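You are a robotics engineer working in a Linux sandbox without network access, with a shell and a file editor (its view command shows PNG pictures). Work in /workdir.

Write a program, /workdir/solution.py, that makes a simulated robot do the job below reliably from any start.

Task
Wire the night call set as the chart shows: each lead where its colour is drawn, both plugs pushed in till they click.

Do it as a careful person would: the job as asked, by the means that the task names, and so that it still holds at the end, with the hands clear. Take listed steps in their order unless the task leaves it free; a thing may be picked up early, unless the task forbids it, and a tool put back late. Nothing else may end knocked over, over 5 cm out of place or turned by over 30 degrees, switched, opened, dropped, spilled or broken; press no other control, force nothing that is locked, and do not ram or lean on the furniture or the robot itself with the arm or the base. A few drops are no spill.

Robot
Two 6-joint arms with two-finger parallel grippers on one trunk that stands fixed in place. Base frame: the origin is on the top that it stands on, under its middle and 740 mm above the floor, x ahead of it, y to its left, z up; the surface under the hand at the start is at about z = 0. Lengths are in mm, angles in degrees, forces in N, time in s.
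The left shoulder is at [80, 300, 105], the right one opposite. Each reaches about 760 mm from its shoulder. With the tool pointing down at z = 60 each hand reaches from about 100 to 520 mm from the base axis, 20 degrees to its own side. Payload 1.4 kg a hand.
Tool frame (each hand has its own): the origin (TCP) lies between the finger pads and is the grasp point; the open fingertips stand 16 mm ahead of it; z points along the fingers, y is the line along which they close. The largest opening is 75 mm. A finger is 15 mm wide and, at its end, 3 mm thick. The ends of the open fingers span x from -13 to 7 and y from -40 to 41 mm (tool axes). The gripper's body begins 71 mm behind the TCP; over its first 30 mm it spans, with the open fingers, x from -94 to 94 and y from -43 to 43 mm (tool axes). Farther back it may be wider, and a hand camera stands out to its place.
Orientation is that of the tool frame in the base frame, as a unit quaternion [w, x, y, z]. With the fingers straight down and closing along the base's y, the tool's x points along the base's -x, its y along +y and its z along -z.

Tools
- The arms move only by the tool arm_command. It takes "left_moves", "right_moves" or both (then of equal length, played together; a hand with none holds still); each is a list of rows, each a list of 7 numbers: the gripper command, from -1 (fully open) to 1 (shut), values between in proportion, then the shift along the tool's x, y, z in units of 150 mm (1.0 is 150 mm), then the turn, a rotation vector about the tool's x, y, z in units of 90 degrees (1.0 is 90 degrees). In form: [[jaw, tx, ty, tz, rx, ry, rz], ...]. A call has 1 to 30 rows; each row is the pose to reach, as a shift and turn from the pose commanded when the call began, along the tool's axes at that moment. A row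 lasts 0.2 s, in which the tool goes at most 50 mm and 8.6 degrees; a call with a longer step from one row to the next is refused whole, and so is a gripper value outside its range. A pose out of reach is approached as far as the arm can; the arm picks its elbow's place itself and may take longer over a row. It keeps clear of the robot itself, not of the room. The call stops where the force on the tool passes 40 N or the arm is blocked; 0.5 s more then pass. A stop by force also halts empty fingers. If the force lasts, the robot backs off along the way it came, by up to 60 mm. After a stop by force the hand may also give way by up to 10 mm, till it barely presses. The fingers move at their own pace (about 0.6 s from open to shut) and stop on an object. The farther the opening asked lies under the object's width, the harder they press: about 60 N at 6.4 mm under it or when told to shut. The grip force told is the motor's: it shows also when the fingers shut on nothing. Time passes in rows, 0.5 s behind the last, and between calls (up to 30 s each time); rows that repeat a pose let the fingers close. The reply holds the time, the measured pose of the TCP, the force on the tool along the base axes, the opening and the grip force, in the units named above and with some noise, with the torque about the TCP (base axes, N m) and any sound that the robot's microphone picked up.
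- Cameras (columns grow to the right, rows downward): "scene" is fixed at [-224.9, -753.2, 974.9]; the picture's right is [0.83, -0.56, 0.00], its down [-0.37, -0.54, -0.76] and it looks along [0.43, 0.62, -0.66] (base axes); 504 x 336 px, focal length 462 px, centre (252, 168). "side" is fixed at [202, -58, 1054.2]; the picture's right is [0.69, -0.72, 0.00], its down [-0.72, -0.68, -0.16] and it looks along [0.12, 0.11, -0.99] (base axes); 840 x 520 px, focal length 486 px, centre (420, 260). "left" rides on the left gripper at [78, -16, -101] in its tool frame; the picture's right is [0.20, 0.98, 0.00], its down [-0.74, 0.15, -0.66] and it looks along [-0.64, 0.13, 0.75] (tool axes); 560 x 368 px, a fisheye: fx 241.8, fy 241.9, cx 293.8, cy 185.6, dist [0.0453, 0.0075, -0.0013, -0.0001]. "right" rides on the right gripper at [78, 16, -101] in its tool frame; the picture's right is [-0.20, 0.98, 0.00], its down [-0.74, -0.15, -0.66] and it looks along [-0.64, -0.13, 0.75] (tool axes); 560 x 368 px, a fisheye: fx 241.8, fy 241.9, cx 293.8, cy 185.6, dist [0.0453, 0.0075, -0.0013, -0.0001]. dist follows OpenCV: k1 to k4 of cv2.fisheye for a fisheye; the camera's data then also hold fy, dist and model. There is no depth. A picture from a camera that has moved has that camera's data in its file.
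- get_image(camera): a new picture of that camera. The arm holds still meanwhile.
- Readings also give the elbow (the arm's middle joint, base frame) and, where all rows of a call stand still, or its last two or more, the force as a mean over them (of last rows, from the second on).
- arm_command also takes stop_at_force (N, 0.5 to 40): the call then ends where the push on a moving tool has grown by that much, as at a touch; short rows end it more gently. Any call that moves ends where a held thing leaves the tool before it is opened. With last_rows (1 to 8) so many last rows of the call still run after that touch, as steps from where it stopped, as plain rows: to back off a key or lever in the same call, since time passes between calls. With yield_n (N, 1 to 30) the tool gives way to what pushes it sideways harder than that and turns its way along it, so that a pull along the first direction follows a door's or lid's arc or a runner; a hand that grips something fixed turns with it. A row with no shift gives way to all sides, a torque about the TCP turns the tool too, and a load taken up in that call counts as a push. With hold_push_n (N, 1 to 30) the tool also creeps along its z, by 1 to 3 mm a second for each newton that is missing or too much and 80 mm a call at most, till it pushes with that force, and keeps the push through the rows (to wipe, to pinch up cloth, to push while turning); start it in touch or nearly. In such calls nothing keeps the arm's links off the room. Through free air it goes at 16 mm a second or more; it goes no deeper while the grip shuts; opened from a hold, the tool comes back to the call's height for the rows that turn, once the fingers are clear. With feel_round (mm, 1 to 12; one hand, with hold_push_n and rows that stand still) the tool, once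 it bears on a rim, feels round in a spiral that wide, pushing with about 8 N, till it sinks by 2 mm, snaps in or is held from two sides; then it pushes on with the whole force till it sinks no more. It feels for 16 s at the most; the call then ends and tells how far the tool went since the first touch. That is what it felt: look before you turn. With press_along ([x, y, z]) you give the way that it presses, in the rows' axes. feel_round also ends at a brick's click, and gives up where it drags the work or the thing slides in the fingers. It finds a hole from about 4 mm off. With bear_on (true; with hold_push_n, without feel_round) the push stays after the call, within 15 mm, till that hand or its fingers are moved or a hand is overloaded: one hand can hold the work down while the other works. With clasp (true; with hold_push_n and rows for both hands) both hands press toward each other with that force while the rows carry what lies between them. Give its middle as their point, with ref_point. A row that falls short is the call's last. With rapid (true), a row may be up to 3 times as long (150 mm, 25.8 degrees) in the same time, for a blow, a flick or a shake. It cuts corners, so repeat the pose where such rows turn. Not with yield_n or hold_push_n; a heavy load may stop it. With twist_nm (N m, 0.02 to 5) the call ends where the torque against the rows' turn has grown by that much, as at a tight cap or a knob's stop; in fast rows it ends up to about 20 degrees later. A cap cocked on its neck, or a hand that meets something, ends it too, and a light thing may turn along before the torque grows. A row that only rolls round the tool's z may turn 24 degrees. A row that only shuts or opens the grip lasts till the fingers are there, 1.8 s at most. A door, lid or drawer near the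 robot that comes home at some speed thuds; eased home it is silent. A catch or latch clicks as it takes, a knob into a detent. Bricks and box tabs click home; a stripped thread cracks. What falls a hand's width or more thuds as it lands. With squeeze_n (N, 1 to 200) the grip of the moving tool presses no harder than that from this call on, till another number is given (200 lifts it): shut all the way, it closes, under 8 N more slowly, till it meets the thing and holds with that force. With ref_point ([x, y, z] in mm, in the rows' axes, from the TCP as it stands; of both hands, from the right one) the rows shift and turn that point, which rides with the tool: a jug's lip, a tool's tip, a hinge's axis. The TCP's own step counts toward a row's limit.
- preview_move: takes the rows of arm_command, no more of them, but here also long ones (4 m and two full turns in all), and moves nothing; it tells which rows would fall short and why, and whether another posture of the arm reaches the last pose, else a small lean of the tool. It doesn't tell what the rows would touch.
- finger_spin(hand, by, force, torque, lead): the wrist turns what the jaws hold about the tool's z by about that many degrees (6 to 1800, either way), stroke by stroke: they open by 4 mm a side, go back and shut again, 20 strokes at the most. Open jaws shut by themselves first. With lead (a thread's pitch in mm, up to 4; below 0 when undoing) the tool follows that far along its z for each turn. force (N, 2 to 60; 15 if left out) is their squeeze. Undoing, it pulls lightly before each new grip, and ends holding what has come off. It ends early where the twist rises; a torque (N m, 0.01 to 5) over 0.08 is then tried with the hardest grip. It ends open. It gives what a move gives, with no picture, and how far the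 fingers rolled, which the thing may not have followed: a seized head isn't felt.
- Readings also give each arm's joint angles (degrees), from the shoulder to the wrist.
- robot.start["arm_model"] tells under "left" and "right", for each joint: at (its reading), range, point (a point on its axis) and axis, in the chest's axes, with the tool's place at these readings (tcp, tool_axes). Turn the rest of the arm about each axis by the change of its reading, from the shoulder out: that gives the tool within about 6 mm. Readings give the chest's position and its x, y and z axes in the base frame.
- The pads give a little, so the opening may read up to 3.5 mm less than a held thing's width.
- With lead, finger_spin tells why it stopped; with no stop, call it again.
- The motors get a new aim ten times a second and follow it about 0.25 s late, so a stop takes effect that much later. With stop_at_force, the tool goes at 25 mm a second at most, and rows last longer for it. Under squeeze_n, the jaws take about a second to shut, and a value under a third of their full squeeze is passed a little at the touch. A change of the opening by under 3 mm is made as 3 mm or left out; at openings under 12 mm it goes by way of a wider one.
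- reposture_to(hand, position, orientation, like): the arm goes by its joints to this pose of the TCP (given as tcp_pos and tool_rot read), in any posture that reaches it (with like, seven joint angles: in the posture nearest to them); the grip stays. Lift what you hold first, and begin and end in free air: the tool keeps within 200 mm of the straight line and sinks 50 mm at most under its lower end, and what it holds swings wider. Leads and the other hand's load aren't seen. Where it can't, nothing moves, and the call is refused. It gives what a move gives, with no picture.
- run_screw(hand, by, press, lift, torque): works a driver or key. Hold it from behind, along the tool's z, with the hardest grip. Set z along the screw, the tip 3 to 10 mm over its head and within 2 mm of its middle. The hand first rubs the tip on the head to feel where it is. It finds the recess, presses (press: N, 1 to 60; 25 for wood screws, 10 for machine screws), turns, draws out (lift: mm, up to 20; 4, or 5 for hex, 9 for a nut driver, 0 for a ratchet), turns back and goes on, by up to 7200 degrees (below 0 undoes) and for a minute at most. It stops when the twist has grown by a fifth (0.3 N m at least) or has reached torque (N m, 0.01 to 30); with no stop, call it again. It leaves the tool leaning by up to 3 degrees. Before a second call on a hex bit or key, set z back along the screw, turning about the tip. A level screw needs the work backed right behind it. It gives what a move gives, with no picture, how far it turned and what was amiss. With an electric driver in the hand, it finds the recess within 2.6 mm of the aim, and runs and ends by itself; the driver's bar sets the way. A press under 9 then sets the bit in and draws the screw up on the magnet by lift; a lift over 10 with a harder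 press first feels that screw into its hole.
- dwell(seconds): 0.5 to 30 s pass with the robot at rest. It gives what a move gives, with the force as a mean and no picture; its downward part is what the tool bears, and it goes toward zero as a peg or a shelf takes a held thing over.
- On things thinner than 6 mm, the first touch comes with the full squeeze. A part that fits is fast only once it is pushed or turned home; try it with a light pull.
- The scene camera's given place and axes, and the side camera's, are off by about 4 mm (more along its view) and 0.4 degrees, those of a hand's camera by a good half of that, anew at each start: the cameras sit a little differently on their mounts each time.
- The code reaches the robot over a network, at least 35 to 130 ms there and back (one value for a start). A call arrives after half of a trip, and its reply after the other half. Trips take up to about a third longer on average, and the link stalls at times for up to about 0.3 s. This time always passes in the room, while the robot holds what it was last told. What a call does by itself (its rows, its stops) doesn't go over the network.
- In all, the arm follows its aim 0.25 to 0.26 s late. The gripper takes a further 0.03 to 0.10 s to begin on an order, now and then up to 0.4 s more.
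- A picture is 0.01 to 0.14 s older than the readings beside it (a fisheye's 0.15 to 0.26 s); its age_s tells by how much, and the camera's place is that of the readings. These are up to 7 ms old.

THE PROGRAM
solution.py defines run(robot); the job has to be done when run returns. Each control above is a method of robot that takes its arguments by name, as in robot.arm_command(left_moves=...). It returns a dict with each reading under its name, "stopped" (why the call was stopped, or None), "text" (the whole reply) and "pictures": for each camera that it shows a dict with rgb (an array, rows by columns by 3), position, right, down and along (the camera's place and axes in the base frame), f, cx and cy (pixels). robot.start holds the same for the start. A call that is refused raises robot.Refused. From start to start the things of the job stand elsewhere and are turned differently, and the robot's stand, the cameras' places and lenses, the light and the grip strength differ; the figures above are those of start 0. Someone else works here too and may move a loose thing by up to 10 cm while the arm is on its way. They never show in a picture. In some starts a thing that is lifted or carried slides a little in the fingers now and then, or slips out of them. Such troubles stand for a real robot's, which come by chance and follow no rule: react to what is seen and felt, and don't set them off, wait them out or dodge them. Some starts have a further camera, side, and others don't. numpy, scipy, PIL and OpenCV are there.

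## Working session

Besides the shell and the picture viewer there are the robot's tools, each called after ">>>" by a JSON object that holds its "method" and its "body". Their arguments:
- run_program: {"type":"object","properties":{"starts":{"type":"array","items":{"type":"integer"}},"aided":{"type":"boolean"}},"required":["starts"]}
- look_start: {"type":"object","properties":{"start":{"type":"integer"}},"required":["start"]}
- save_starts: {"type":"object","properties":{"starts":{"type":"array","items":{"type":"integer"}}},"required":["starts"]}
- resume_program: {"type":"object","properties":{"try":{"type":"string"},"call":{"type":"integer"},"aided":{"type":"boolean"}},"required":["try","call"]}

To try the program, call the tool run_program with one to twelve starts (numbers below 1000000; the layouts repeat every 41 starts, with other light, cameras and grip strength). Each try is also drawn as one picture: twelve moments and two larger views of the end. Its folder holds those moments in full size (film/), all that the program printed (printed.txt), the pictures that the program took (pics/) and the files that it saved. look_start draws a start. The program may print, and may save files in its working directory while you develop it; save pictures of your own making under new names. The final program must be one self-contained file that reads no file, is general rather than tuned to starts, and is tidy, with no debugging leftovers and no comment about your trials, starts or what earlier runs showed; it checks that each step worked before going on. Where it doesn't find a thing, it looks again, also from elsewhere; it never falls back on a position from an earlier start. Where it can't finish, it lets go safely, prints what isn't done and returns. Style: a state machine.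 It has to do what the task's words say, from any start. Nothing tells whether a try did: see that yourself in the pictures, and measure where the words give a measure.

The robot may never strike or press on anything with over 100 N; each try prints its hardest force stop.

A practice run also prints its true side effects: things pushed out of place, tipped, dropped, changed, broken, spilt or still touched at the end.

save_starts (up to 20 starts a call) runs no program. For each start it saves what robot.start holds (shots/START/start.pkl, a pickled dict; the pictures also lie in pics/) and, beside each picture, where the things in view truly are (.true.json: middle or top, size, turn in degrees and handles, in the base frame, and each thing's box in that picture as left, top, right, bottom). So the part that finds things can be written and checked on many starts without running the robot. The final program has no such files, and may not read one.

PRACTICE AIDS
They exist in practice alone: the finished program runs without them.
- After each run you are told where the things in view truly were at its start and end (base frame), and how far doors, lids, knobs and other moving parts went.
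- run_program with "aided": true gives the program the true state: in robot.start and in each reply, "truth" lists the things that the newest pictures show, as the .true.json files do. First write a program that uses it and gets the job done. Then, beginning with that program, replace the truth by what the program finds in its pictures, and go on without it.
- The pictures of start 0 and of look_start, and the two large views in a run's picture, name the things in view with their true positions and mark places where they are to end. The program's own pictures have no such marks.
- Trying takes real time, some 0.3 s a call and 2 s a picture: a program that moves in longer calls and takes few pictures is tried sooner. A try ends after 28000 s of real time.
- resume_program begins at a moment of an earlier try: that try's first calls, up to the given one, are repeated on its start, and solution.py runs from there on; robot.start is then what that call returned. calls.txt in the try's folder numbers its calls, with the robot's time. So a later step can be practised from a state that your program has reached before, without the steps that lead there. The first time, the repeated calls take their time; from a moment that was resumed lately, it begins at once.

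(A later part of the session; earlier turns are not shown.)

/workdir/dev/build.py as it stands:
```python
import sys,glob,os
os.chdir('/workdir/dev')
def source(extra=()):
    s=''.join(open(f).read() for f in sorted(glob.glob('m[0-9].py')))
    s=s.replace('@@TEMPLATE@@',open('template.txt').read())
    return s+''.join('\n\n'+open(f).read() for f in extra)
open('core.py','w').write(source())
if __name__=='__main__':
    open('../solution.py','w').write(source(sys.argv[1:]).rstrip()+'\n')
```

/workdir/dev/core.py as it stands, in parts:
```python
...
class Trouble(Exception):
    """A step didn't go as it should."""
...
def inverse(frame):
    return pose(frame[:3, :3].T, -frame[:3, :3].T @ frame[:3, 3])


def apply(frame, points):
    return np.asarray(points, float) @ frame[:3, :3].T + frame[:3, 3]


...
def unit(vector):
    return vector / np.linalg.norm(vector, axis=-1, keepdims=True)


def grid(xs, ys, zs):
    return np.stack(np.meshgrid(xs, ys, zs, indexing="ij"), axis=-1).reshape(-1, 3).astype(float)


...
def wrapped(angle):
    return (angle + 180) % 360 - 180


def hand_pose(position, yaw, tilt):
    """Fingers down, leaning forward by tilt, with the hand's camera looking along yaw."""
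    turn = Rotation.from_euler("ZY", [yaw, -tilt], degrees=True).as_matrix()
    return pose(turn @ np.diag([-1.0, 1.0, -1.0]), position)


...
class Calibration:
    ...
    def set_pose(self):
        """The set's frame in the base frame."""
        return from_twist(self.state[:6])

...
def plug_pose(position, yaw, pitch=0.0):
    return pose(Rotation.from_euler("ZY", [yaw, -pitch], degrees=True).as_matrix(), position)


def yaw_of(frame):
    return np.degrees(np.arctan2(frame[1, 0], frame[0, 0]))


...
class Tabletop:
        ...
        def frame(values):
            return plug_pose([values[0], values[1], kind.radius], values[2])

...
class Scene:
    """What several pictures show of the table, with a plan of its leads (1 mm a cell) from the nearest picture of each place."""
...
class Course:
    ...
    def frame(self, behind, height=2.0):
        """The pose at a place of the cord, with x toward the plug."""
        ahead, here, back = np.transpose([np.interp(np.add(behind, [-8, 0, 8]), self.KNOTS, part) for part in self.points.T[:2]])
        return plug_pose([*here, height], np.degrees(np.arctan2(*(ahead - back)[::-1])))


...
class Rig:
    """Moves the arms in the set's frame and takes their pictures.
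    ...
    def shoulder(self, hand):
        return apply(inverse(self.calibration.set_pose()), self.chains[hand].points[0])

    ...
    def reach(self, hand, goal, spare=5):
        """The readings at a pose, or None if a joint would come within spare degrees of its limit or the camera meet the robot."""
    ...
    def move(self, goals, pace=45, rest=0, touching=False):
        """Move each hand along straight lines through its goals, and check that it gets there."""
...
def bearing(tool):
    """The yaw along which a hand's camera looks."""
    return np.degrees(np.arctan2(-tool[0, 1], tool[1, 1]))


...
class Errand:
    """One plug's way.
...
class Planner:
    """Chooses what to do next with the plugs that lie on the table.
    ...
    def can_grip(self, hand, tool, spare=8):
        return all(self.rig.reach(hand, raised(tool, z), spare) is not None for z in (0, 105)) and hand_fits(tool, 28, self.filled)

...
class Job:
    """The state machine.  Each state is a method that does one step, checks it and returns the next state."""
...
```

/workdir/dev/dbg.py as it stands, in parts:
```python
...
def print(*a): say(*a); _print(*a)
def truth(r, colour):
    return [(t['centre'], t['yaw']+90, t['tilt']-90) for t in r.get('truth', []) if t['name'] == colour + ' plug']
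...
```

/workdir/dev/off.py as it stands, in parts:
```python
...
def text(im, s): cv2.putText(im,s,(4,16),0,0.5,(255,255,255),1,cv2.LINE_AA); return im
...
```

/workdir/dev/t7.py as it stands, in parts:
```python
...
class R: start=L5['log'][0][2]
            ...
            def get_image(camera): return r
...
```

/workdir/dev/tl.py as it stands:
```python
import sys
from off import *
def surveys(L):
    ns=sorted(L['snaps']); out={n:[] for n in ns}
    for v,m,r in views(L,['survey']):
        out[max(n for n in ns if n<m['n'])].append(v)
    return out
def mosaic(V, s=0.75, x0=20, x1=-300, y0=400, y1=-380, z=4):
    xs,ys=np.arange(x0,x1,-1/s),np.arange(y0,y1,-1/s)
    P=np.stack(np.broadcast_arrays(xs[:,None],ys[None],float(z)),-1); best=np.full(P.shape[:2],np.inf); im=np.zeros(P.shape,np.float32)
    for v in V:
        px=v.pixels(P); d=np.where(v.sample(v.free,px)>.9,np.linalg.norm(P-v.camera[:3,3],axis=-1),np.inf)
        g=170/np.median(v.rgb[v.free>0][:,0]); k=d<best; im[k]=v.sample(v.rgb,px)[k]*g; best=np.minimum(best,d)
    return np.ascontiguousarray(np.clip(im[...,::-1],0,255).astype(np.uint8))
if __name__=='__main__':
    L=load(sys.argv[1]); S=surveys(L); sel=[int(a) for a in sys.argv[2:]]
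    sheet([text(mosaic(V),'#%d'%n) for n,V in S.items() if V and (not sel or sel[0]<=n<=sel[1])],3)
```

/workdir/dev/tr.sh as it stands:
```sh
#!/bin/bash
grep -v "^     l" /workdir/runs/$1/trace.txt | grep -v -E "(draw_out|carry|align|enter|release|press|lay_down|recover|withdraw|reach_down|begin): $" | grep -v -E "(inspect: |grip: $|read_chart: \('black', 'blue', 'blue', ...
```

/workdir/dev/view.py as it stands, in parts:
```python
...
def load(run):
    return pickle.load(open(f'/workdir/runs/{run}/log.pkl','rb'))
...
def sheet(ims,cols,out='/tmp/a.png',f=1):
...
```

View /tmp/a.png

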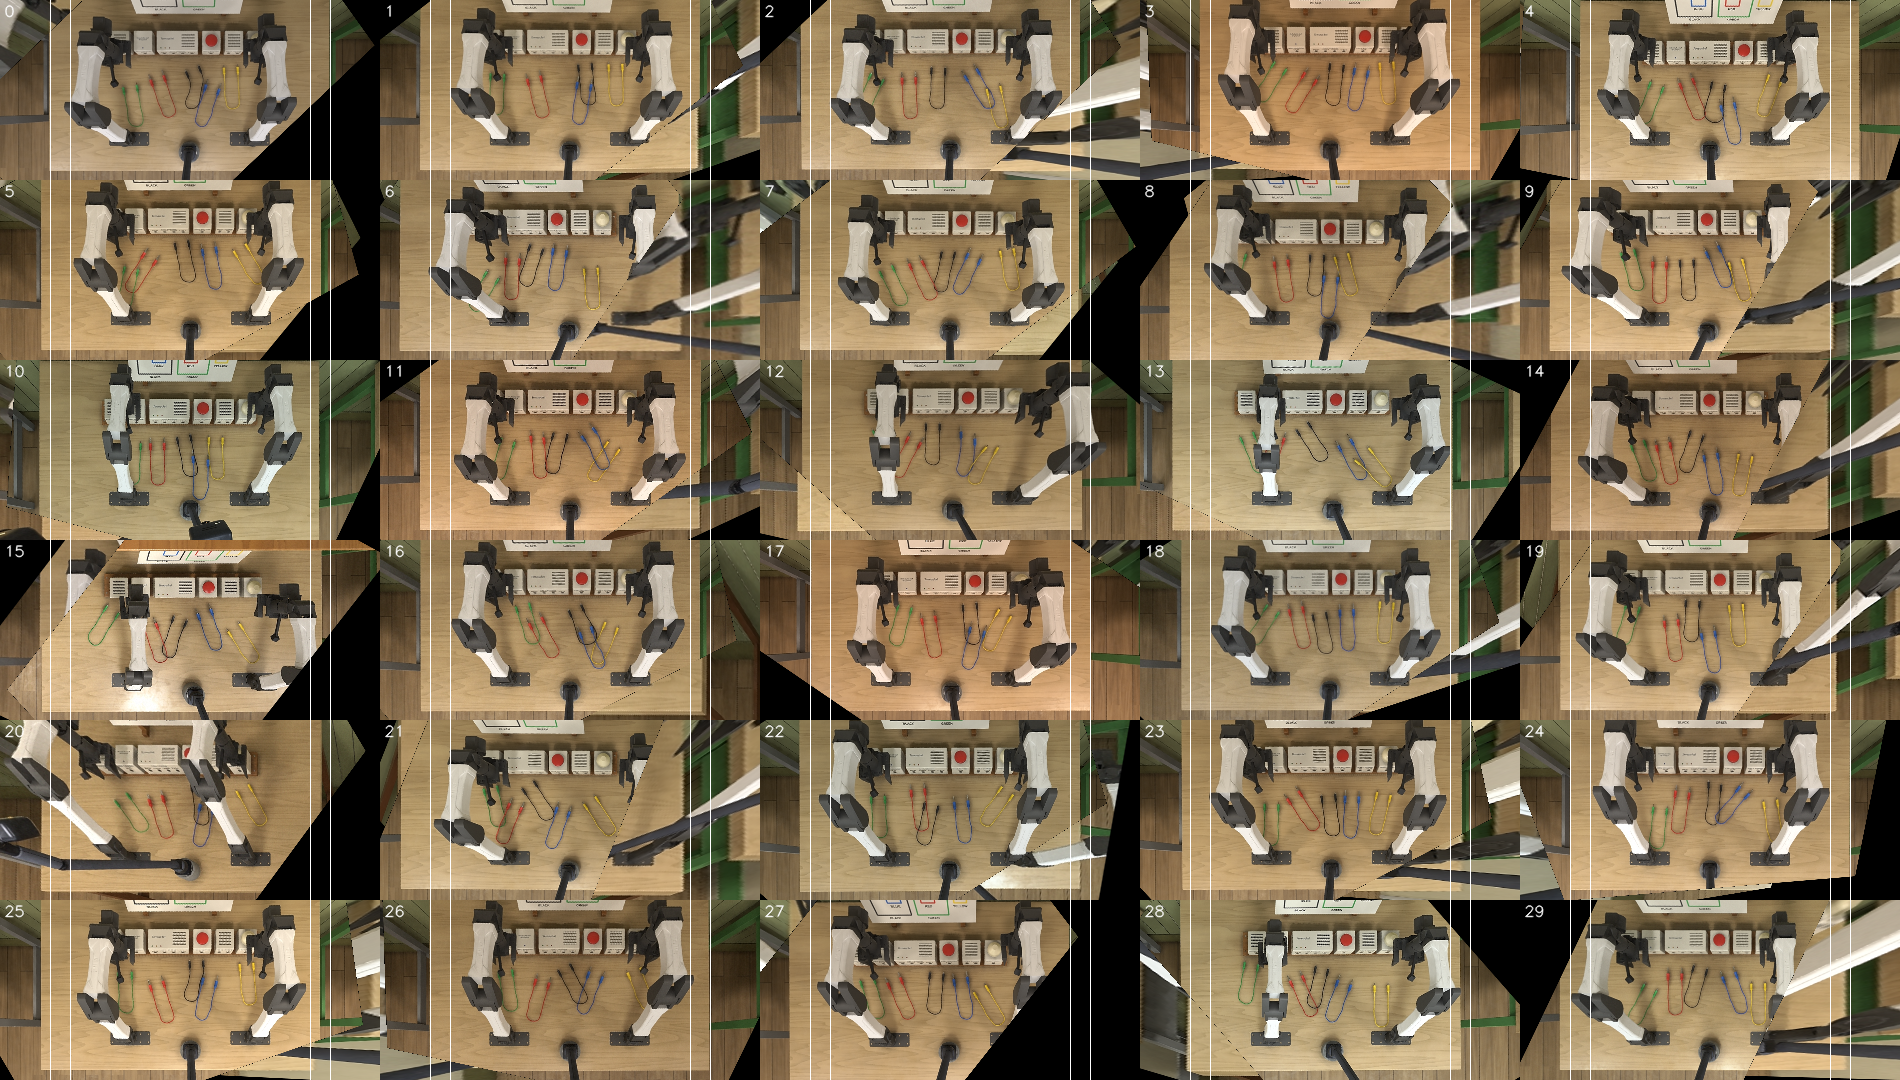

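```bash
cd /workdir/dev; cat > t41.py <<'E'
from off import *
import pickle
st=pickle.load(open('/workdir/shots/0/start.pkl','rb'))
class R: start=st
rig=Rig(R); rig.calibration.state[:6]=0
ch=rig.chains['left']; print(ch.limits.T, ch.home); print(ch.points); print(ch.axes)
for z in (0,130,260,350,440):
  for x in (200,300,380):
    row=''
    for y in range(-300,701,50):
        sw=np.degrees(np.arctan2(y-300,x-60)); out=''
        for yaw in (0,sw):
            ts=[t for t in (34,45,55,65,75,85,100) if rig.reach('left',hand_pose([x,y,z],yaw,t),8) is not None]
            out+=('%3d'%ts[0] if ts else '  .')
        row+=out+'|'
    print('%3d %3d'%(z,x),row)
print('       ',''.join('%6d|'%y for y in range(-300,701,50)))
E
python3 t41.py
```

```text
[[-148.  -88.    2.  -88.    2. -118.]
 [ 173.  118.  175.   88.  178.  118.]] [ 0.55 24.82 75.19 80.57 89.57  0.49]
[[ 60.  300.   64.1]
 [ 80.  299.8 105. ]
 [190.8 298.7 344.6]
 [442.5 296.3 361.2]
 [481.3 296.  286.8]
 [441.4 296.1 251.9]]
[[ 0.    0.   -1.  ]
 [ 0.01  1.    0.  ]
 [ 0.01  1.    0.  ]
 [ 0.01  1.    0.  ]
 [ 1.   -0.01 -0.01]
 [ 0.01  0.01  1.  ]]
  0 200   . 34|  . 34| 34 34| 34 34| 34 34| 34 34| 75 34| 34 34| 34  .| 34  .|  .  .|  .  .|  .  .|  .  .|  .  .| 34  .| 34  .| 34 34| 34 34| 34 34| 34 34|
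  0 300   . 45| 75 34| 34 34| 34 34| 34 34| 34 34| 34 34| 34 34| 34 34| 34 34| 34 34| 34 34| 34 34| 34 34| 34 34| 34 34| 34 34| 34 34| 34 34| 34 34| 34 34|
  0 380   . 55| 75 45| 45 34| 34 34| 34 34| 34 34| 34 34| 34 34| 34 34| 34 34| 34 34| 34 34| 34 34| 34 34| 34 34| 34 34| 34 34| 34 34| 34 34| 34 34| 34 34|
130 200   . 45|  . 34|  . 34| 55 34| 34 34| 34 34| 34 34| 34 34| 34 34| 34 34| 34 34| 34 34| 34 34| 34 34| 34 34| 34 34| 34 34| 34 34| 34 34| 34 34| 34 34|
130 300   . 55|  . 45| 65 34| 45 34| 34 34| 34 34| 34 34| 34 34| 34 34| 34 34| 34 34| 34 34| 34 34| 34 34| 34 34| 34 34| 34 34| 34 34| 34 34| 34 34| 34 34|
130 380   . 65| 85 55| 65 45| 45 34| 34 34| 34 34| 34 34| 34 34| 34 34| 34 34| 34 34| 34 34| 34 34| 34 34| 34 34| 34 34| 34 34| 34 34| 34 34| 34 34| 34 34|
260 200   . 65|  . 55|  . 45|  . 45|  . 34|  . 34|  . 34|  . 34|  . 34|  . 34|  . 45|  . 45| 45 45|  . 45|  . 45|  . 34|  . 34|  . 34|  . 34|  . 34|  . 34|
260 300   . 75|100 65| 85 55| 75 45| 65 45| 55 34| 45 34| 45 34| 45 34| 34 34| 34 34| 34 34| 34 34| 34 34| 34 34| 34 34| 45 34| 45 34| 45 34| 55 34| 65 45|
260 380   . 75|100 65| 85 65| 75 55| 65 45| 55 45| 45 34| 45 34| 34 34| 34 34| 34 34| 34 34| 34 34| 34 34| 34 34| 34 34| 34 34| 45 34| 45 34| 55 45| 65 45|
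350 200   . 75|  . 75|  . 65|  . 55|  . 55|  . 45|  . 45|  . 45|  . 55|  . 55|  . 55|  . 65| 65 65|  . 65|  . 55|  . 55|  . 55|  . 45|  . 45|  . 45|  . 55|
350 300   . 85|  . 75|100 65| 85 65| 85 55| 75 55| 65 45| 65 45| 65 45| 55 45| 55 55| 55 55| 55 55| 55 55| 55 55| 55 45| 65 45| 65 45| 65 45| 75 55| 85 55|
350 380   .100|  . 85|100 75| 85 65| 75 65| 75 55| 65 55| 55 55| 55 45| 55 45| 55 45| 45 45| 45 45| 45 45| 55 45| 55 45| 55 45| 55 55| 65 55| 75 55| 75 65|
440 200   .100|  . 85|  . 85|  . 75|  . 75|  . 65|  . 65|  . 65|  . 65|  . 65|  . 75|  . 75| 75 75|  . 75|  . 75|  . 65|  . 65|  . 65|  . 65|  . 65|  . 75|
440 300   .100|  .100|  . 85|100 75|100 75| 85 75| 85 65| 75 65| 75 65| 75 65| 75 65| 65 65| 65 65| 65 65| 75 65| 75 65| 75 65| 75 65| 85 65| 85 75|100 75|
440 380   .  .|  .100|  .100|100 85|100 85| 85 75| 85 75| 75 65| 75 65| 65 65| 65 65| 65 65| 65 65| 65 65| 65 65| 65 65| 75 65| 75 65| 85 75| 85 75|100 85|
          -300|  -250|  -200|  -150|  -100|   -50|     0|    50|   100|   150|   200|   250|   300|   350|   400|   450|   500|   550|   600|   650|   700|
```

```bash
cd /workdir/dev; cat build.py; mkdir -p old/v21; cp m?.py dbg.py old/v21/; cat > x1.py <<'E'
def aloft(rig, hand, point, yaw=None):
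    sh = rig.shoulder(hand); out = (np.array(point, float) - sh) * [1, 1, 0]
    point = np.array(point, float) + unit(out) * max(0, 210 - np.linalg.norm(out))
    radial = np.degrees(np.arctan2(out[1], out[0]))
    share = np.interp(point[2], [60, 260], [0, 1])
    yaw = radial if yaw is None else yaw + share * (radial - yaw)
    for tilt in range(34, 110, 3):
        tool = hand_pose(point, yaw, tilt)
        if rig.reach(hand, tool, 12) is not None: return tool
    raise Trouble("aloft %s" % point)
def snap_(job, tag):
    r = job.rig.robot.get_image(camera='scene'); inv = inverse(job.rig.calibration.set_pose())
    c = job.errand.plug.colour
    print(tag, 'tcp', job.rig.tool(job.errand.hand)[:3, 3], 'bearing %.0f' % bearing(job.rig.tool(job.errand.hand)), [(apply(inv, t[0]), round(wrapped(t[1])), round(t[2])) for t in truth(r, c)])
SCRIPT = [('black', 0, (-70, 600), 20), ('blue', 0, (-120, 450), 10), ('green', 0, (-120, -60), 0), ('red', 1, (-120, 330), 0)]
def choose(self):
    if not SCRIPT: return self.finish
    colour, k, spot, yaw = SCRIPT.pop(0)
    plugs = sorted([p for p in self.plugs if p.colour == colour], key=lambda p: -p.position[1])
    if len(plugs) < 2: return self.choose
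    self.errand = Errand(plugs[k], 'left'); self.errand.mate = plugs[1 - k]; self.errand.spot = plug_pose([*spot, 0], yaw); self.errand.side = 1 if k == 0 else -1
    if not Planner(self).can_grip('left', self.errand.tool(0)): return self.choose
    return self.approach
def draw_out(self):
    rig, e = self.rig, self.errand; hand = e.hand; c = e.plug.course; m = e.mate
    far = lambda b: m.course.frame(b)[:3, 3] * [1, 1, 0]
    near = lambda b: c.frame(b)[:3, 3] * [1, 1, 0]
    pts = [near(10) + [0, 0, 50], near(50) + [0, 0, 130], near(100) + [0, 0, 220], (near(100) + far(100)) / 2 + [0, 0, 300], far(20) + [0, 0, 400], far(-30) + [0, 0, 490]]
    for i, p in enumerate(pts):
        rig.move({hand: [aloft(rig, hand, p, e.plug.yaw)]}, pace=25, touching=True)
        if i > 1: snap_(self, 'peel%d' % i)
    h = e.spot[:3, 0]; s = e.spot[:3, 1] * e.side; p1 = e.spot[:3, 3]; p2 = p1 - 68 * s
    here = rig.tool(hand)[:3, 3]; goal = p2 + [0, 0, 490] + 50 * h
    rig.move({hand: [aloft(rig, hand, here + (goal - here) * t) for t in np.linspace(0, 1, 6)[1:]]}, pace=25, rest=3, touching=True)
    snap_(self, 'over'); rig.robot.dwell(seconds=1.0); snap_(self, 'over')
    yaw = yaw_of(e.spot)
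    for i, p in enumerate([p2 + 40 * h + [0, 0, 420], p2 - 20 * h + [0, 0, 360], p2 - 90 * h + 20 * s + [0, 0, 280], p2 - 110 * h + 50 * s + [0, 0, 190], p1 - 60 * h + [0, 0, 90]]):
        rig.move({hand: [aloft(rig, hand, p, yaw)]}, pace=20, touching=True)
        snap_(self, 'down%d' % i)
    rig.move({hand: [e.tool(12, e.spot)]}, pace=20, touching=True)
    rig.move({hand: [e.tool(1, e.spot)]}, pace=6, touching=True)
    snap_(self, 'laid')
    return self.release
def read_chart(self):
    self.wiring = ('black','blue','blue','black','green','red','red','green','yellow','yellow'); return self.choose
Job.choose, Job.draw_out, Job.read_chart = choose, draw_out, read_chart
Scene.GROUND = grid(np.arange(-420, 0), np.arange(-700, 700), [2.5]).reshape(420, 1400, 3)
E
python3 build.py dbg.py x1.py; python3 -c "
import sys; sys.path.insert(0,'/workdir'); import solution"
```

```text
import sys,glob,os
os.chdir('/workdir/dev')
def source(extra=()):
    s=''.join(open(f).read() for f in sorted(glob.glob('m[0-9].py')))
    s=s.replace('@@TEMPLATE@@',open('template.txt').read())
    return s+''.join('\n\n'+open(f).read() for f in extra)
open('core.py','w').write(source())
if __name__=='__main__':
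    open('../solution.py','w').write(source(sys.argv[1:]).rstrip()+'\n')
```

>>> {"method": "run_program", "body": {"starts": [16,0,13], "aided": true}}

```text
start 16: the program ran to its end; ended at 288 s after 239 calls; force stops 0; side effects: none; picture: runs/022_start16/film.png
truly, at the start (base frame, mm): black lead middle [300.0, -75.0, 5.0]; black plug middle [387.0, 1.0, 6.0], turned -66.0 degrees; black plug middle [415.0, -61.0, 6.0], turned -66.0 degrees; blue lead middle [187.0, -122.0, 4.0]; blue plug middle [288.0, -48.0, 8.0], turned -70.0 degrees; blue plug middle [315.0, -105.0, 8.0], turned -72.0 degrees; red lead middle [238.0, 114.0, 3.0]; red plug middle [332.0, 202.0, 8.0], turned -64.0 degrees; red plug middle [363.0, 139.0, 8.0], turned -64.0 degrees; green lead middle [307.0, 200.0, 3.0]; green plug middle [408.0, 266.0, 6.0], turned -74.0 degrees; green plug middle [426.0, 201.0, 6.0], turned -74.0 degrees; yellow lead middle [211.0, -156.0, 2.0]; yellow plug middle [331.0, -170.0, 6.0], turned -113.0 degrees; yellow plug middle [303.0, -231.0, 6.0], turned -110.0 degrees
truly, at the end (base frame, mm): black lead middle [300.0, 574.0, 3.0]; black plug middle [405.0, 648.0, 6.0], turned -70.0 degrees; black plug middle [406.0, 571.0, 6.0], turned -71.0 degrees; blue lead middle [241.0, 437.0, 3.0]; blue plug middle [361.0, 498.0, 8.0], turned -79.0 degrees; blue plug middle [363.0, 419.0, 8.0], turned -80.0 degrees; red lead middle [219.0, 370.0, 4.0]; red plug middle [308.0, 438.0, 8.0], turned -77.0 degrees; red plug middle [361.0, 379.0, 8.0], turned -78.0 degrees; green lead middle [226.0, -21.0, 3.0]; green plug middle [355.0, -12.0, 6.0], turned -94.0 degrees; green plug middle [323.0, -33.0, 6.0], turned -75.0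 degrees; yellow lead middle [211.0, -156.0, 2.0]; yellow plug middle [331.0, -170.0, 6.0], turned -113.0 degrees; yellow plug middle [303.0, -231.0, 6.0], turned -110.0 degrees
3, -145.7,  487.1]), -54, 50), (array([ -64.6, -137.9,   80.1]), 131, -82)]
down0 tcp [ -82.  -128.5  424.1] bearing -50 [(array([ -70.2, -146.6,  419.1]), -54, 36), (array([-100.2, -105.5,   26. ]), 135, -86)]
down1 tcp [-141.  -128.9  358. ] bearing -55 [(array([-130.1, -147. ,  348. ]), -57, 20), (array([-118.1,  -98.3,   17. ]), 164, -39)]
down2 tcp [-210.7 -107.3  276.5] bearing -61 [(array([-201.7, -123.2,  261.9]), -61, 2), (array([-124. ,  -97.2,   10. ]), 177, -16)]
down3 tcp [-230.1  -78.6  190.1] bearing -40 [(array([-217.2,  -90.1,  174.8]), -40, -1), (array([-126. ,  -94.2,    6. ]), -16, 0)]
down4 tcp [-181.2  -60.2   90.3] bearing -8 [(array([-166.8,  -65.7,   75.9]), -9, 0), (array([-152.8,  -79.9,    5.9]), 5, 0)]
laid tcp [-129.5  -59.6   19.5] bearing 0 [(array([-113.7,  -63.3,    6. ]), 0, 0), (array([-148.9,  -82. ,    5.9]), 17, 0)]
peel2 tcp [-210.2   40.9  220. ] bearing -32 [(array([-139.8,  159.9,    7.8]), 43, -3), (array([-186.7,   26.5,  208.8]), -32, 0)]
peel3 tcp [-225.    70.7  299. ] bearing -44 [(array([-139.8,  164.9,    9.8]), 144, -13), (array([-205.6,   51.8,  290.7]), -44, 6)]
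peel4 tcp [-168.8  138.8  397.8] bearing -25 [(array([-128.7,  173.8,   27.8]), 134, -52), (array([-143.9,  125.1,  397.8]), -25, 23)]
peel5 tcp [-122.7  159.8  489.6] bearing -18 [(array([-97.7, 177.4,  81.8]), 155, -78), (array([-97.8, 148.7, 495.9]), -18, 38)]
over tcp [-68.6 397.6 490. ] bearing 24 [(array([-59.3, 387. ,  78.8]), -160, -81), (array([-40.8, 406. , 495.8]), 24, 38)]
over tcp [-68.6 397.6 490. ] bearing 24 [(array([-129.1,  407.8,   82.7]), -161, -83), (array([-40.8, 406. , 495.8]), 24, 38)]
down0 tcp [-79.1 397.1 415.5] bearing 24 [(array([-134. ,  401.9,   32.7]), -167, -71), (array([-50.7, 406.1, 413.8]), 25, 22)]
down1 tcp [-138.9  396.9  358.4] bearing 29 [(array([-151.1,  398. ,   22.6]), -179, -39), (array([-111.6,  407.8,  352.7]), 29, 14)]
down2 tcp [-209.1  376.7  279.3] bearing 33 [(array([-160. ,  398.1,    7.6]), -172, -9), (array([-182.6,  387.5,  268.6]), 33, 2)]
down3 tcp [-223.3  353.5  190. ] bearing 20 [(array([-160.1,  395.1,    7.6]), 20, 0), (array([-195.8,  359.7,  178.6]), 20, -1)]
down4 tcp [-181.4  330.4   88.5] bearing 3 [(array([-158.2,  389.1,    7.6]), 18, 0), (array([-153. ,  331.1,   77.7]), 4, -1)]
laid tcp [-132.1  330.9   17.8] bearing 0 [(array([-157.2,  386.1,    7.6]), 13, 0), (array([-102.9,  327.5,    7.8]), 1, -1)]
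Not wired: black, blue, green, red, yellow
FILLED [] troubles 0 rounds 0

start 0: the program ran to its end; ended at 294 s after 238 calls; force stops 0; side effects: none; picture: runs/022_start0/film.png
truly, at the start (base frame, mm): black lead middle [285.0, -25.0, 2.0]; black plug middle [380.0, 11.0, 6.0], turned -68.0 degrees; black plug middle [406.0, -52.0, 6.0], turned -68.0 degrees; blue lead middle [197.0, -76.0, 3.0]; blue plug middle [325.0, -81.0, 8.0], turned -108.0 degrees; blue plug middle [304.0, -146.0, 8.0], turned -108.0 degrees; red lead middle [243.0, 119.0, 3.0]; red plug middle [348.0, 191.0, 8.0], turned -71.0 degrees; red plug middle [370.0, 126.0, 8.0], turned -71.0 degrees; green lead middle [196.0, 273.0, 2.0]; green plug middle [303.0, 326.0, 6.0], turned -80.0 degrees; green plug middle [315.0, 259.0, 6.0], turned -80.0 degrees; yellow lead middle [287.0, -212.0, 2.0]; yellow plug middle [401.0, -171.0, 6.0], turned -87.0 degrees; yellow plug middle [404.0, -239.0, 6.0], turned -87.0 degrees
truly, at the end (base frame, mm): black lead middle [294.0, 568.0, 2.0]; black plug middle [404.0, 599.0, 6.0], turned -70.0 degrees; black plug middle [396.0, 547.0, 6.0], turned -57.0 degrees; blue lead middle [230.0, 406.0, 3.0]; blue plug middle [361.0, 450.0, 8.0], turned -83.0 degrees; blue plug middle [343.0, 384.0, 8.0], turned -78.0 degrees; red lead middle [216.0, 319.0, 4.0]; red plug middle [295.0, 393.0, 8.0], turned -79.0 degrees; red plug middle [362.0, 332.0, 8.0], turned -77.0 degrees; green lead middle [225.0, -69.0, 2.0]; green plug middle [356.0, -62.0, 6.0], turned -95.0 degrees; green plug middle [319.0, -97.0, 6.0], turned -81.0 degrees; yellow lead middle [287.0, -212.0, 2.0]; yellow plug middle [401.0, -171.0, 6.0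], turned -87.0 degrees; yellow plug middle [404.0, -239.0, 6.0], turned -87.0 degrees
-62.1, -140.8,  494. ]), -50, 59), (array([ -87.3, -123.2,   84. ]), 133, -87)]
down0 tcp [ -81.3 -129.8  417.5] bearing -52 [(array([ -69.8, -143. ,  415. ]), -51, 44), (array([-103.3, -119.5,   25.9]), 131, -76)]
down1 tcp [-139.8 -129.   363.6] bearing -57 [(array([-129.7, -144.2,  354.8]), -56, 27), (array([-119.4, -113.8,   17.9]), 155, -41)]
down2 tcp [-208.1 -107.5  280.1] bearing -62 [(array([-199.9, -122.5,  264.7]), -62, 5), (array([-126.3, -112.9,    9.9]), 171, -17)]
down3 tcp [-230.5  -78.7  188.1] bearing -41 [(array([-220.3,  -86.9,  169.6]), -41, -1), (array([-129.4, -110. ,    5.9]), -23, 0)]
down4 tcp [-182.3  -61.5   91.4] bearing -9 [(array([-169.6,  -59.8,   75.8]), -9, 0), (array([-157.8,  -90.5,    5.8]), -1, 0)]
laid tcp [-130.7  -61.5   21.8] bearing 0 [(array([-116.5,  -54.7,    5.9]), 0, 0), (array([-154.8,  -90.5,    5.8]), 8, 0)]
peel2 tcp [-207.3   94.8  220.6] bearing -32 [(array([-134.7,  208.1,    8.1]), 40, -3), (array([-189.8,   85.8,  209.9]), -31, 0)]
peel3 tcp [-218.8  127.   300.5] bearing -41 [(array([-134.8,  213.1,   11.1]), 144, -14), (array([-204.6,  112.5,  293.8]), -41, 6)]
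peel4 tcp [-154.7  183.   398. ] bearing -24 [(array([-122. ,  220.4,   28.2]), 130, -53), (array([-137.2,  176.8,  401.1]), -24, 24)]
peel5 tcp [-107.3  200.2  486.9] bearing -18 [(array([-90.3, 228. ,  83.3]), 156, -77), (array([-90.9, 197.7, 496.3]), -17, 38)]
over tcp [-69.  399.8 490.1] bearing 16 [(array([-88.9, 409. ,  83.4]), -168, -83), (array([-57.3, 416.4, 500.5]), 16, 39)]
over tcp [-69.  399.8 490.1] bearing 16 [(array([-144. ,  411.9,   86.3]), -167, -86), (array([-57.3, 416.4, 500.5]), 16, 39)]
down0 tcp [-79.9 399.  420.8] bearing 16 [(array([-161.9,  413.6,   34.2]), -167, -77), (array([-67.1, 416.2, 425.5]), 16, 27)]
down1 tcp [-138.9  399.3  359.4] bearing 19 [(array([-182.8,  408.2,   25.1]), 176, -43), (array([-127.9,  415. ,  357.3]), 19, 15)]
down2 tcp [-209.3  381.   280. ] bearing 21 [(array([-192.7,  410. ,    8.1]), 179, -9), (array([-197.3,  395.7,  274.1]), 21, 6)]
down3 tcp [-218.7  353.4  189.7] bearing 9 [(array([-192.7,  407. ,    8.1]), 17, 0), (array([-205.3,  363.6,  181. ]), 10, 0)]
down4 tcp [-179.7  333.    88.9] bearing 1 [(array([-190.6,  401. ,    8.1]), 16, -1), (array([-166.5,  340.4,   80.1]), 2, 0)]
laid tcp [-131.2  330.7   16.3] bearing -0 [(array([-188.5,  399.1,    8.1]), 11, 0), (array([-118.3,  338.5,    8.3]), 0, 0)]
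Not wired: black, blue, green, red, yellow
FILLED [] troubles 0 rounds 0

start 13: the program ran to its end; ended at 233 s after 193 calls; force stops 0; side effects: none; picture: runs/022_start13/film.png
truly, at the start (base frame, mm): black lead middle [312.0, 80.0, 2.0]; black plug middle [387.0, 170.0, 6.0], turned -57.0 degrees; black plug middle [425.0, 113.0, 6.0], turned -57.0 degrees; blue lead middle [225.0, -120.0, 3.0]; blue plug middle [317.0, -32.0, 8.0], turned -62.0 degrees; blue plug middle [349.0, -92.0, 8.0], turned -61.0 degrees; red lead middle [241.0, 306.0, 4.0]; red plug middle [366.0, 311.0, 7.0], turned -103.0 degrees; red plug middle [355.0, 240.0, 7.0], turned -105.0 degrees; green lead middle [259.0, 376.0, 2.0]; green plug middle [351.0, 452.0, 6.0], turned -67.0 degrees; green plug middle [378.0, 389.0, 6.0], turned -68.0 degrees; yellow lead middle [185.0, -232.0, 3.0]; yellow plug middle [242.0, -122.0, 7.0], turned -41.0 degrees; yellow plug middle [300.0, -189.0, 6.0], turned -52.0 degrees
truly, at the end (base frame, mm): black lead middle [293.0, 627.0, 2.0]; black plug middle [401.0, 696.0, 6.0], turned -70.0 degrees; black plug middle [392.0, 635.0, 6.0], turned -56.0 degrees; blue lead middle [269.0, 463.0, 4.0]; blue plug middle [358.0, 546.0, 8.0], turned -81.0 degrees; blue plug middle [410.0, 456.0, 8.0], turned -79.0 degrees; red lead middle [218.0, 402.0, 5.0]; red plug middle [299.0, 473.0, 8.0], turned -79.0 degrees; red plug middle [359.0, 426.0, 8.0], turned -70.0 degrees; green lead middle [259.0, 376.0, 2.0]; green plug middle [351.0, 453.0, 6.0], turned -68.0 degrees; green plug middle [378.0, 389.0, 6.0], turned -68.0 degrees; yellow lead middle [209.0, -148.0, 2.0]; yellow plug middle [331.0, -127.0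, 6.0], turned -96.0 degrees; yellow plug middle [316.0, -192.0, 6.0], turned -90.0 degrees
 392.1, 495. ]), 24, 41), (array([-57.3, 354.5,  76. ]), -136, -85)]
down0 tcp [-70.9 388.7 415.8] bearing 29 [(array([-44.2, 389.3, 418. ]), 26, 26), (array([-58.3, 350.5,  31. ]), -136, -61)]
down1 tcp [-127.5  380.3  358.9] bearing 33 [(array([-100.2,  382.3,  354.9]), 31, 11), (array([-71.3, 345.7,  17.9]), -140, -28)]
down2 tcp [-202.4  385.5  278.2] bearing 42 [(array([-177. ,  389.7,  267.7]), 42, -1), (array([-76.3, 344.8,   7.9]), -133, -9)]
down3 tcp [-227.3  411.7  189.3] bearing 36 [(array([-199.4,  415.1,  177.7]), 36, 0), (array([-78.3, 344.8,   6.9]), 22, 0)]
down4 tcp [-180.4  438.3   89.7] bearing 15 [(array([-148.8,  435.2,   79.8]), 16, 0), (array([-80.4, 342.9,   6.9]), 18, 0)]
laid tcp [-132.4  446.    16.2] bearing 10 [(array([-99.6, 440.3,   7.9]), 10, 0), (array([-80.4, 342.9,   6.9]), 20, 0)]
trouble in reach_down: the fingers are held off the green lead
peel2 tcp [-192.9  164.9  220. ] bearing -11 [(array([-91.6, 217.6,   8.2]), 18, -5), (array([-159.5,  152.9,  209.9]), -11, 0)]
peel3 tcp [-189.8  205.3  299.8] bearing 1 [(array([-92.6, 220.6,   8.2]), 164, -9), (array([-154.8,  198.7,  293. ]), 2, 6)]
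peel4 tcp [-139.1  217.9  400.1] bearing 4 [(array([-100.6,  223.8,   27.1]), 166, -48), (array([-103.8,  211.6,  400.1]), 7, 21)]
peel5 tcp [-90.  203.7 487.6] bearing 1 [(array([-58. , 209.8,  81.2]), -179, -77), (array([-57.3, 196.6, 496.2]), 7, 38)]
over tcp [-70.5 398.  484.4] bearing 31 [(array([-68.3, 385.1,  73.3]), -145, -84), (array([-36.9, 404.2, 492.4]), 37, 40)]
over tcp [-70.5 398.  484.4] bearing 31 [(array([-119.2,  390.2,   76.2]), -145, -84), (array([-36.9, 404.2, 492.4]), 37, 40)]
down0 tcp [-80.5 396.5 419.6] bearing 31 [(array([-134.3,  381.5,   33.1]), -144, -72), (array([-45.8, 403.4, 420.4]), 36, 26)]
down1 tcp [-139.2  397.9  360. ] bearing 37 [(array([-156.3,  376. ,   22.1]), -160, -38), (array([-104.6,  406.7,  355.2]), 39, 12)]
down2 tcp [-210.2  378.1  280.1] bearing 43 [(array([-165.3,  378.2,    8.1]), -164, -9), (array([-178.7,  389.3,  269. ]), 43, 0)]
down3 tcp [-232.3  347.4  190.3] bearing 27 [(array([-164.4,  374.2,    8.1]), 19, 0), (array([-197.2,  353.7,  179. ]), 27, 0)]
down4 tcp [-180.5  328.5   89. ] bearing 5 [(array([-161.5,  367.1,    8.1]), 18, -1), (array([-143.6,  324.7,   78.1]), 5, 0)]
laid tcp [-132.6  327.6   20.5] bearing -0 [(array([-158.5,  368. ,    8.1]), 10, 0), (array([-94.5, 319.7,  11.2]), 0, 0)]
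Not wired: black, blue, green, red, yellow
FILLED [] troubles 1 rounds 0
```

```bash
cd /workdir/dev; sed -i 's/s=0.75, x0=20, x1=-300, y0=400, y1=-380/s=0.56, x0=20, x1=-380, y0=690, y1=-420/' tl.py; python3 - <<'E'
from tl import *
ims=[]
for r in ('022_start16','022_start0','022_start13'):
    L=load(r); S=surveys(L); ims+=[text(mosaic(V),r[4:]+' #%d'%n) for n,V in S.items() if V]
sheet(ims,3)
E
grep -h -E "^(over|down|laid|peel5)" ../runs/022_start16/trace.txt | head -18 | sed 's/array//g; s/  */ /g'
```

```text
peel5 tcp [ -32.4 -102.9 482.8] bearing -43 [(([ -22.2, -120.4, 484.1]), -44, 52), (([ -46. , -117.3, 78. ]), 140, -85)]
over tcp [ 7.1 557.1 473.7] bearing 37 [(([ 26.2, 566.1, 471. ]), 36, 48), (([ -0.9, 531.3, 67.9]), -142, -88)]
over tcp [ 7.1 557.1 473.7] bearing 37 [(([ 26.2, 566.1, 471. ]), 36, 48), (([ -2.8, 535.3, 67.9]), -142, -87)]
down0 tcp [-10. 548.5 419.8] bearing 37 [(([ 9.2, 556.3, 415.9]), 36, 35), (([-30. , 515.6, 23.9]), -142, -86)]
down1 tcp [-62.4 529.3 355.6] bearing 39 [(([-44. , 536.8, 345.9]), 38, 17), (([-45. , 510.7, 17.9]), -126, -46)]
down2 tcp [-136.7 523.2 279.2] bearing 45 [(([-121. , 529.5, 263.9]), 45, -1), (([-51.1, 508.8, 10.9]), -99, -23)]
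down3 tcp [-166.7 545.9 188.5] bearing 40 [(([-149.8, 550.7, 173.9]), 40, -1), (([-56. , 510.8, 5.9]), 21, 0)]
down4 tcp [-127.6 579.1 89.7] bearing 25 [(([-107.4, 579.3, 74.9]), 25, -1), (([-59. , 517.8, 5.9]), 19, 0)]
laid tcp [-79.9 597.2 20.5] bearing 20 [(([-59.2, 596.8, 5.9]), 20, 0), (([-59. , 518.8, 5.9]), 19, 0)]
peel5 tcp [-163.8 -99. 488.7] bearing -55 [(([-155.1, -120.3, 494.9]), -61, 43), (([-161.3, -87.5, 76.9]), 122, -83)]
over tcp [-55.5 394.2 488. ] bearing 22 [(([-33.8, 400.5, 493.7]), 17, 41), (([-86.5, 378.7, 77.7]), -162, -87)]
over tcp [-55.5 394.2 488. ] bearing 22 [(([-33.8, 400.5, 493.7]), 17, 41), (([-69.6, 364.6, 77.7]), -160, -84)]
down0 tcp [-68.5 390. 416.7] bearing 23 [(([-44.7, 395.5, 416.7]), 19, 26), (([-78.6, 357.6, 31.7]), -160, -66)]
down1 tcp [-125.5 379.3 360. ] bearing 25 [(([-101.7, 386.1, 354.7]), 22, 14), (([-94.7, 352.8, 18.7]), -152, -31)]
down2 tcp [-200.2 387.6 279.1] bearing 33 [(([-178.5, 396.8, 267.6]), 33, -1), (([-100.7, 351.8, 7.7]), -151, -9)]
down3 tcp [-225.2 412.8 189.6] bearing 31 [(([-202.2, 420. , 176.5]), 31, -1), (([-102.6, 356.9, 7.7]), 9, 0)]
down4 tcp [-181.4 439.4 89.5] bearing 15 [(([-155.8, 440.5, 77.6]), 15, -1), (([-103.5, 364.9, 7.7]), 9, 0)]
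laid tcp [-131. 447. 17.7] bearing 10 [(([-104.7, 446.9, 6.6]), 10, 0), (([-103.5, 365.9, 7.7]), 10, 0)]
```

View /tmp/a.png

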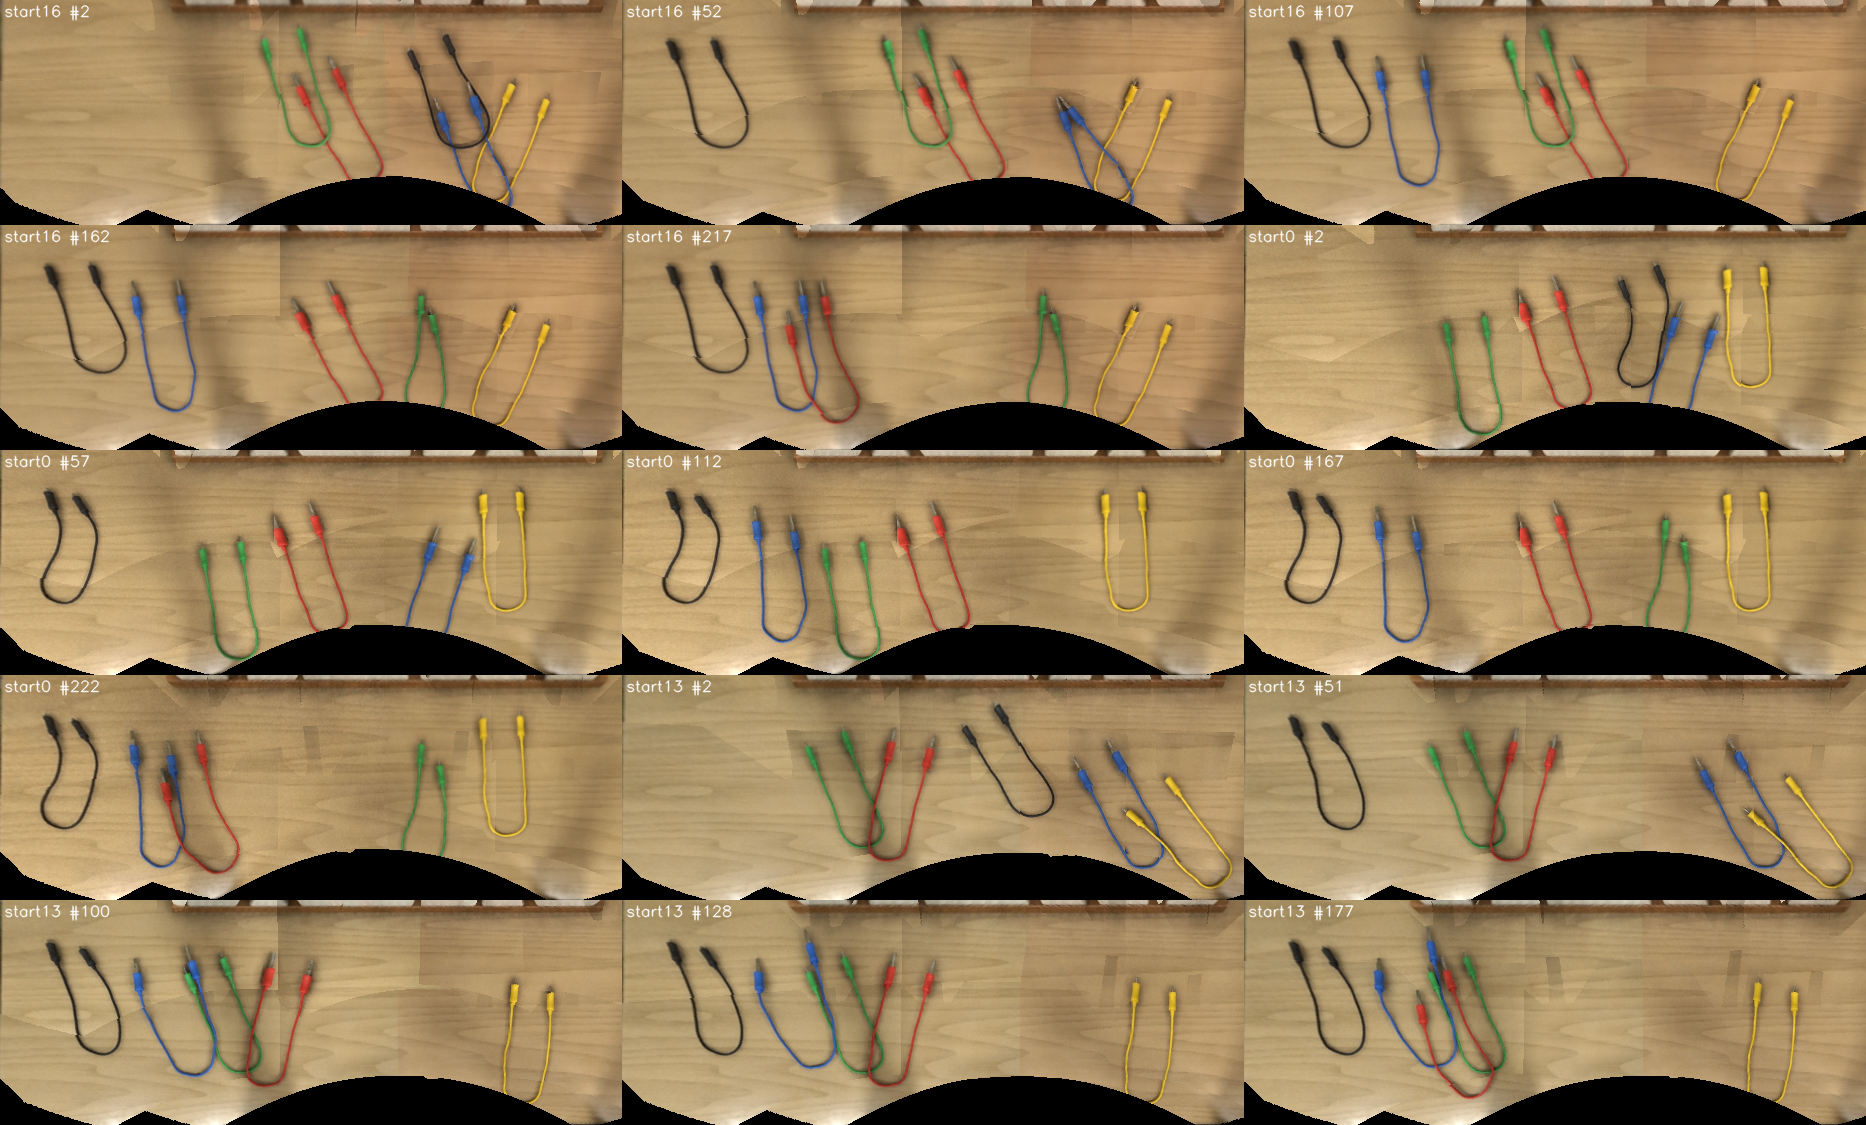

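```bash
cd /workdir/dev; grep -B1 -A1 "trouble in survey" ../runs/021_start8/trace.txt | cut -c1-120 | head -8; ./tr.sh 021_start17 | grep -B2 "held off" | head -24; python3 - <<'E'
from off import *
L=load('021_start8')
for name,kw,r,m in L['log']:
    if 386<=m.get('n',0)<=399 and name!='get_image':
        print(m['n'],name,m['state'],len(kw.get('left_moves',[])),r['left_tcp_pos'],r['right_tcp_pos'],r['left_joint angles'],r['right_joint angles'],[l for l in r['text'].split('\n') if not l.split(':')[0].startswith(('left_','right_','clock','chest'))])
E
```

```text
#388 t482 cpu0.3 survey: bla(-22,35,-59 f0.97) bla(-50,-713,84 f0.75) red(-89,103,2 f0.98) red(-101,175,2 f0.97) marks [
trouble in survey: the left hand is held back
#393 t482 cpu0.0 recover: 
#393 t485 cpu0.3 survey: bla(-22,35,-59 f0.97) bla(-50,-713,84 f0.75) red(-89,103,2 f0.98) red(-101,175,2 f0.97) marks [
trouble in survey: the left hand is held back
#398 t485 cpu0.0 recover: 
#398 t487 cpu0.3 survey: bla(-22,35,-59 f0.97) bla(-50,-713,84 f0.75) red(-89,103,2 f0.98) red(-101,175,2 f0.97) marks [
trouble in survey: the left hand is held back
#420 choose: left green(-164,140,-36) runup 8 way 1 -> 7
#420 approach: [-163.1 140.1] yaw -37.4 fit 0.99 runup 8 pull 0 under {}
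!! reach_down: the fingers are held off the green lead
--
#551 choose: right green(-127,-3,52) runup 32 way 1 -> 4
#551 approach: [-128.4 -3.6] yaw 52.7 fit 0.97 runup 40 pull 65 under {'red': (-12, 22)}
!! reach_down: the fingers are held off the green lead
#573 choose: right green(-127,-2,51) runup 24 -> 4
#573 approach: [-128.4 -3. ] yaw 52.8 fit 0.98 runup 24 pull 53 under {}
!! reach_down: the fingers are held off the green lead
#595 choose: right green(-128,-2,53) runup 56 -> 4
#595 approach: [-128.3 -2.4] yaw 54.2 fit 0.99 runup 56 pull 49 under {}
!! reach_down: the fingers are held off the green lead
#617 choose: right green(-128,-2,53) way 16 -> 4
#617 approach: [-128.3 -2.6] yaw 53.8 fit 0.98 way 17 pull 49 under {}
!! reach_down: the fingers are held off the green lead
#637 choose: right green(-130,0,57) runup 24 -> 4
#637 approach: [-130.5 -0.6] yaw 58.1 fit 0.98 runup 24 pull 53 under {}
!! reach_down: the fingers are held off the green lead
387 arm_command release 0 [280.8, 450.4, 169.4] [223.9, 188.1, 32.0] [-31.8, -1.0, 0.0, 94.5, 77.4, 85.2, -35.5] [78.0, 49.6, 0.0, 56.9, 59.1, 123.5, 62.4] ["right joints allow a turn about the tool's z of: [0.0, -70.0]"]
388 arm_command release 0 [280.8, 450.4, 169.4] [213.9, 184.8, 74.8] [-31.8, -1.0, 0.0, 94.4, 77.4, 85.2, -35.5] [79.1, 49.5, 0.0, 47.2, 70.1, 123.6, 63.3] ["right joints allow a turn about the tool's z of: [50.0, -40.0]"]
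389 arm_command survey 12 [282.8, 408.3, 167.9] [288.7, -63.9, 180.9] [-24.2, -5.1, 0.0, 98.7, 76.6, 85.5, -28.0] [45.1, 16.7, 0.0, 71.4, 86.9, 98.9, 44.3] ["left joints allow a turn about the tool's z of: [90.0, -160.0]", "right joints allow a turn about the tool's z of: [70.0, -170.0]"]
392 arm_command survey 9 [282.8, 408.3, 167.9] [287.7, -65.5, 181.9] [-24.2, -5.1, 0.0, 98.7, 76.6, 85.5, -28.0] [45.0, 16.7, 0.0, 71.3, 87.4, 98.9, 44.3] ['right hand out of reach, approached as far as the arm can: row 1 (row 1: joint 4 at its end (1 is at the shoulder); short by 7.0 mm and 0.0 degrees)', "left joints allow a turn about the tool's z of: [90.0, -160.0]", "right joints allow a turn about the tool's z of: [70.0, -10.0]"]
393 reposture_to survey 0 [282.8, 408.4, 167.7] [287.7, -65.5, 181.8] [-24.2, -5.0, 0.0, 98.7, 76.6, 85.4, -28.1] [45.1, 16.7, 0.0, 71.3, 87.4, 98.9, 44.3] []
394 arm_command survey 8 [282.8, 408.4, 167.7] [289.4, -62.6, 187.2] [-24.2, -5.0, 0.0, 98.7, 76.6, 85.4, -28.1] [45.3, 16.8, 0.0, 69.9, 87.7, 98.9, 44.3] ['right hand out of reach, approached as far as the arm can: row 1 (row 1: joint 4 at its end (1 is at the shoulder); short by 29.0 mm and 0.0 degrees)', "left joints allow a turn about the tool's z of: [90.0, -160.0]", "right joints allow a turn about the tool's z of: [70.0, -10.0]"]
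397 arm_command survey 9 [282.8, 408.4, 167.7] [289.2, -61.9, 187.9] [-24.2, -5.0, 0.0, 98.7, 76.6, 85.4, -28.1] [45.2, 16.7, 0.0, 69.7, 87.7, 98.7, 44.3] ['right hand out of reach, approached as far as the arm can: row 1 (row 1: joint 4 at its end (1 is at the shoulder); short by 16.0 mm and 0.0 degrees)', "left joints allow a turn about the tool's z of: [90.0, -160.0]", "right joints allow a turn about the tool's z of: [70.0, -10.0]"]
398 reposture_to survey 0 [282.8, 408.4, 167.7] [289.3, -61.9, 187.9] [-24.2, -5.0, 0.0, 98.7, 76.6, 85.4, -28.1] [45.2, 16.7, 0.0, 69.7, 87.7, 98.8, 44.3] []
399 arm_command survey 8 [282.8, 408.6, 167.7] [289.9, -58.2, 189.7] [-24.3, -5.0, 0.0, 98.7, 76.6, 85.4, -28.1] [45.6, 17.1, 0.0, 68.7, 87.8, 98.9, 44.7] ['right hand out of reach, approached as far as the arm can: row 1 (row 1: joint 4 at its end (1 is at the shoulder); short by 31.0 mm and 0.0 degrees)', "left joints allow a turn about the tool's z of: [90.0, -160.0]", "right joints allow a turn about the tool's z of: [70.0, -10.0]"]
```

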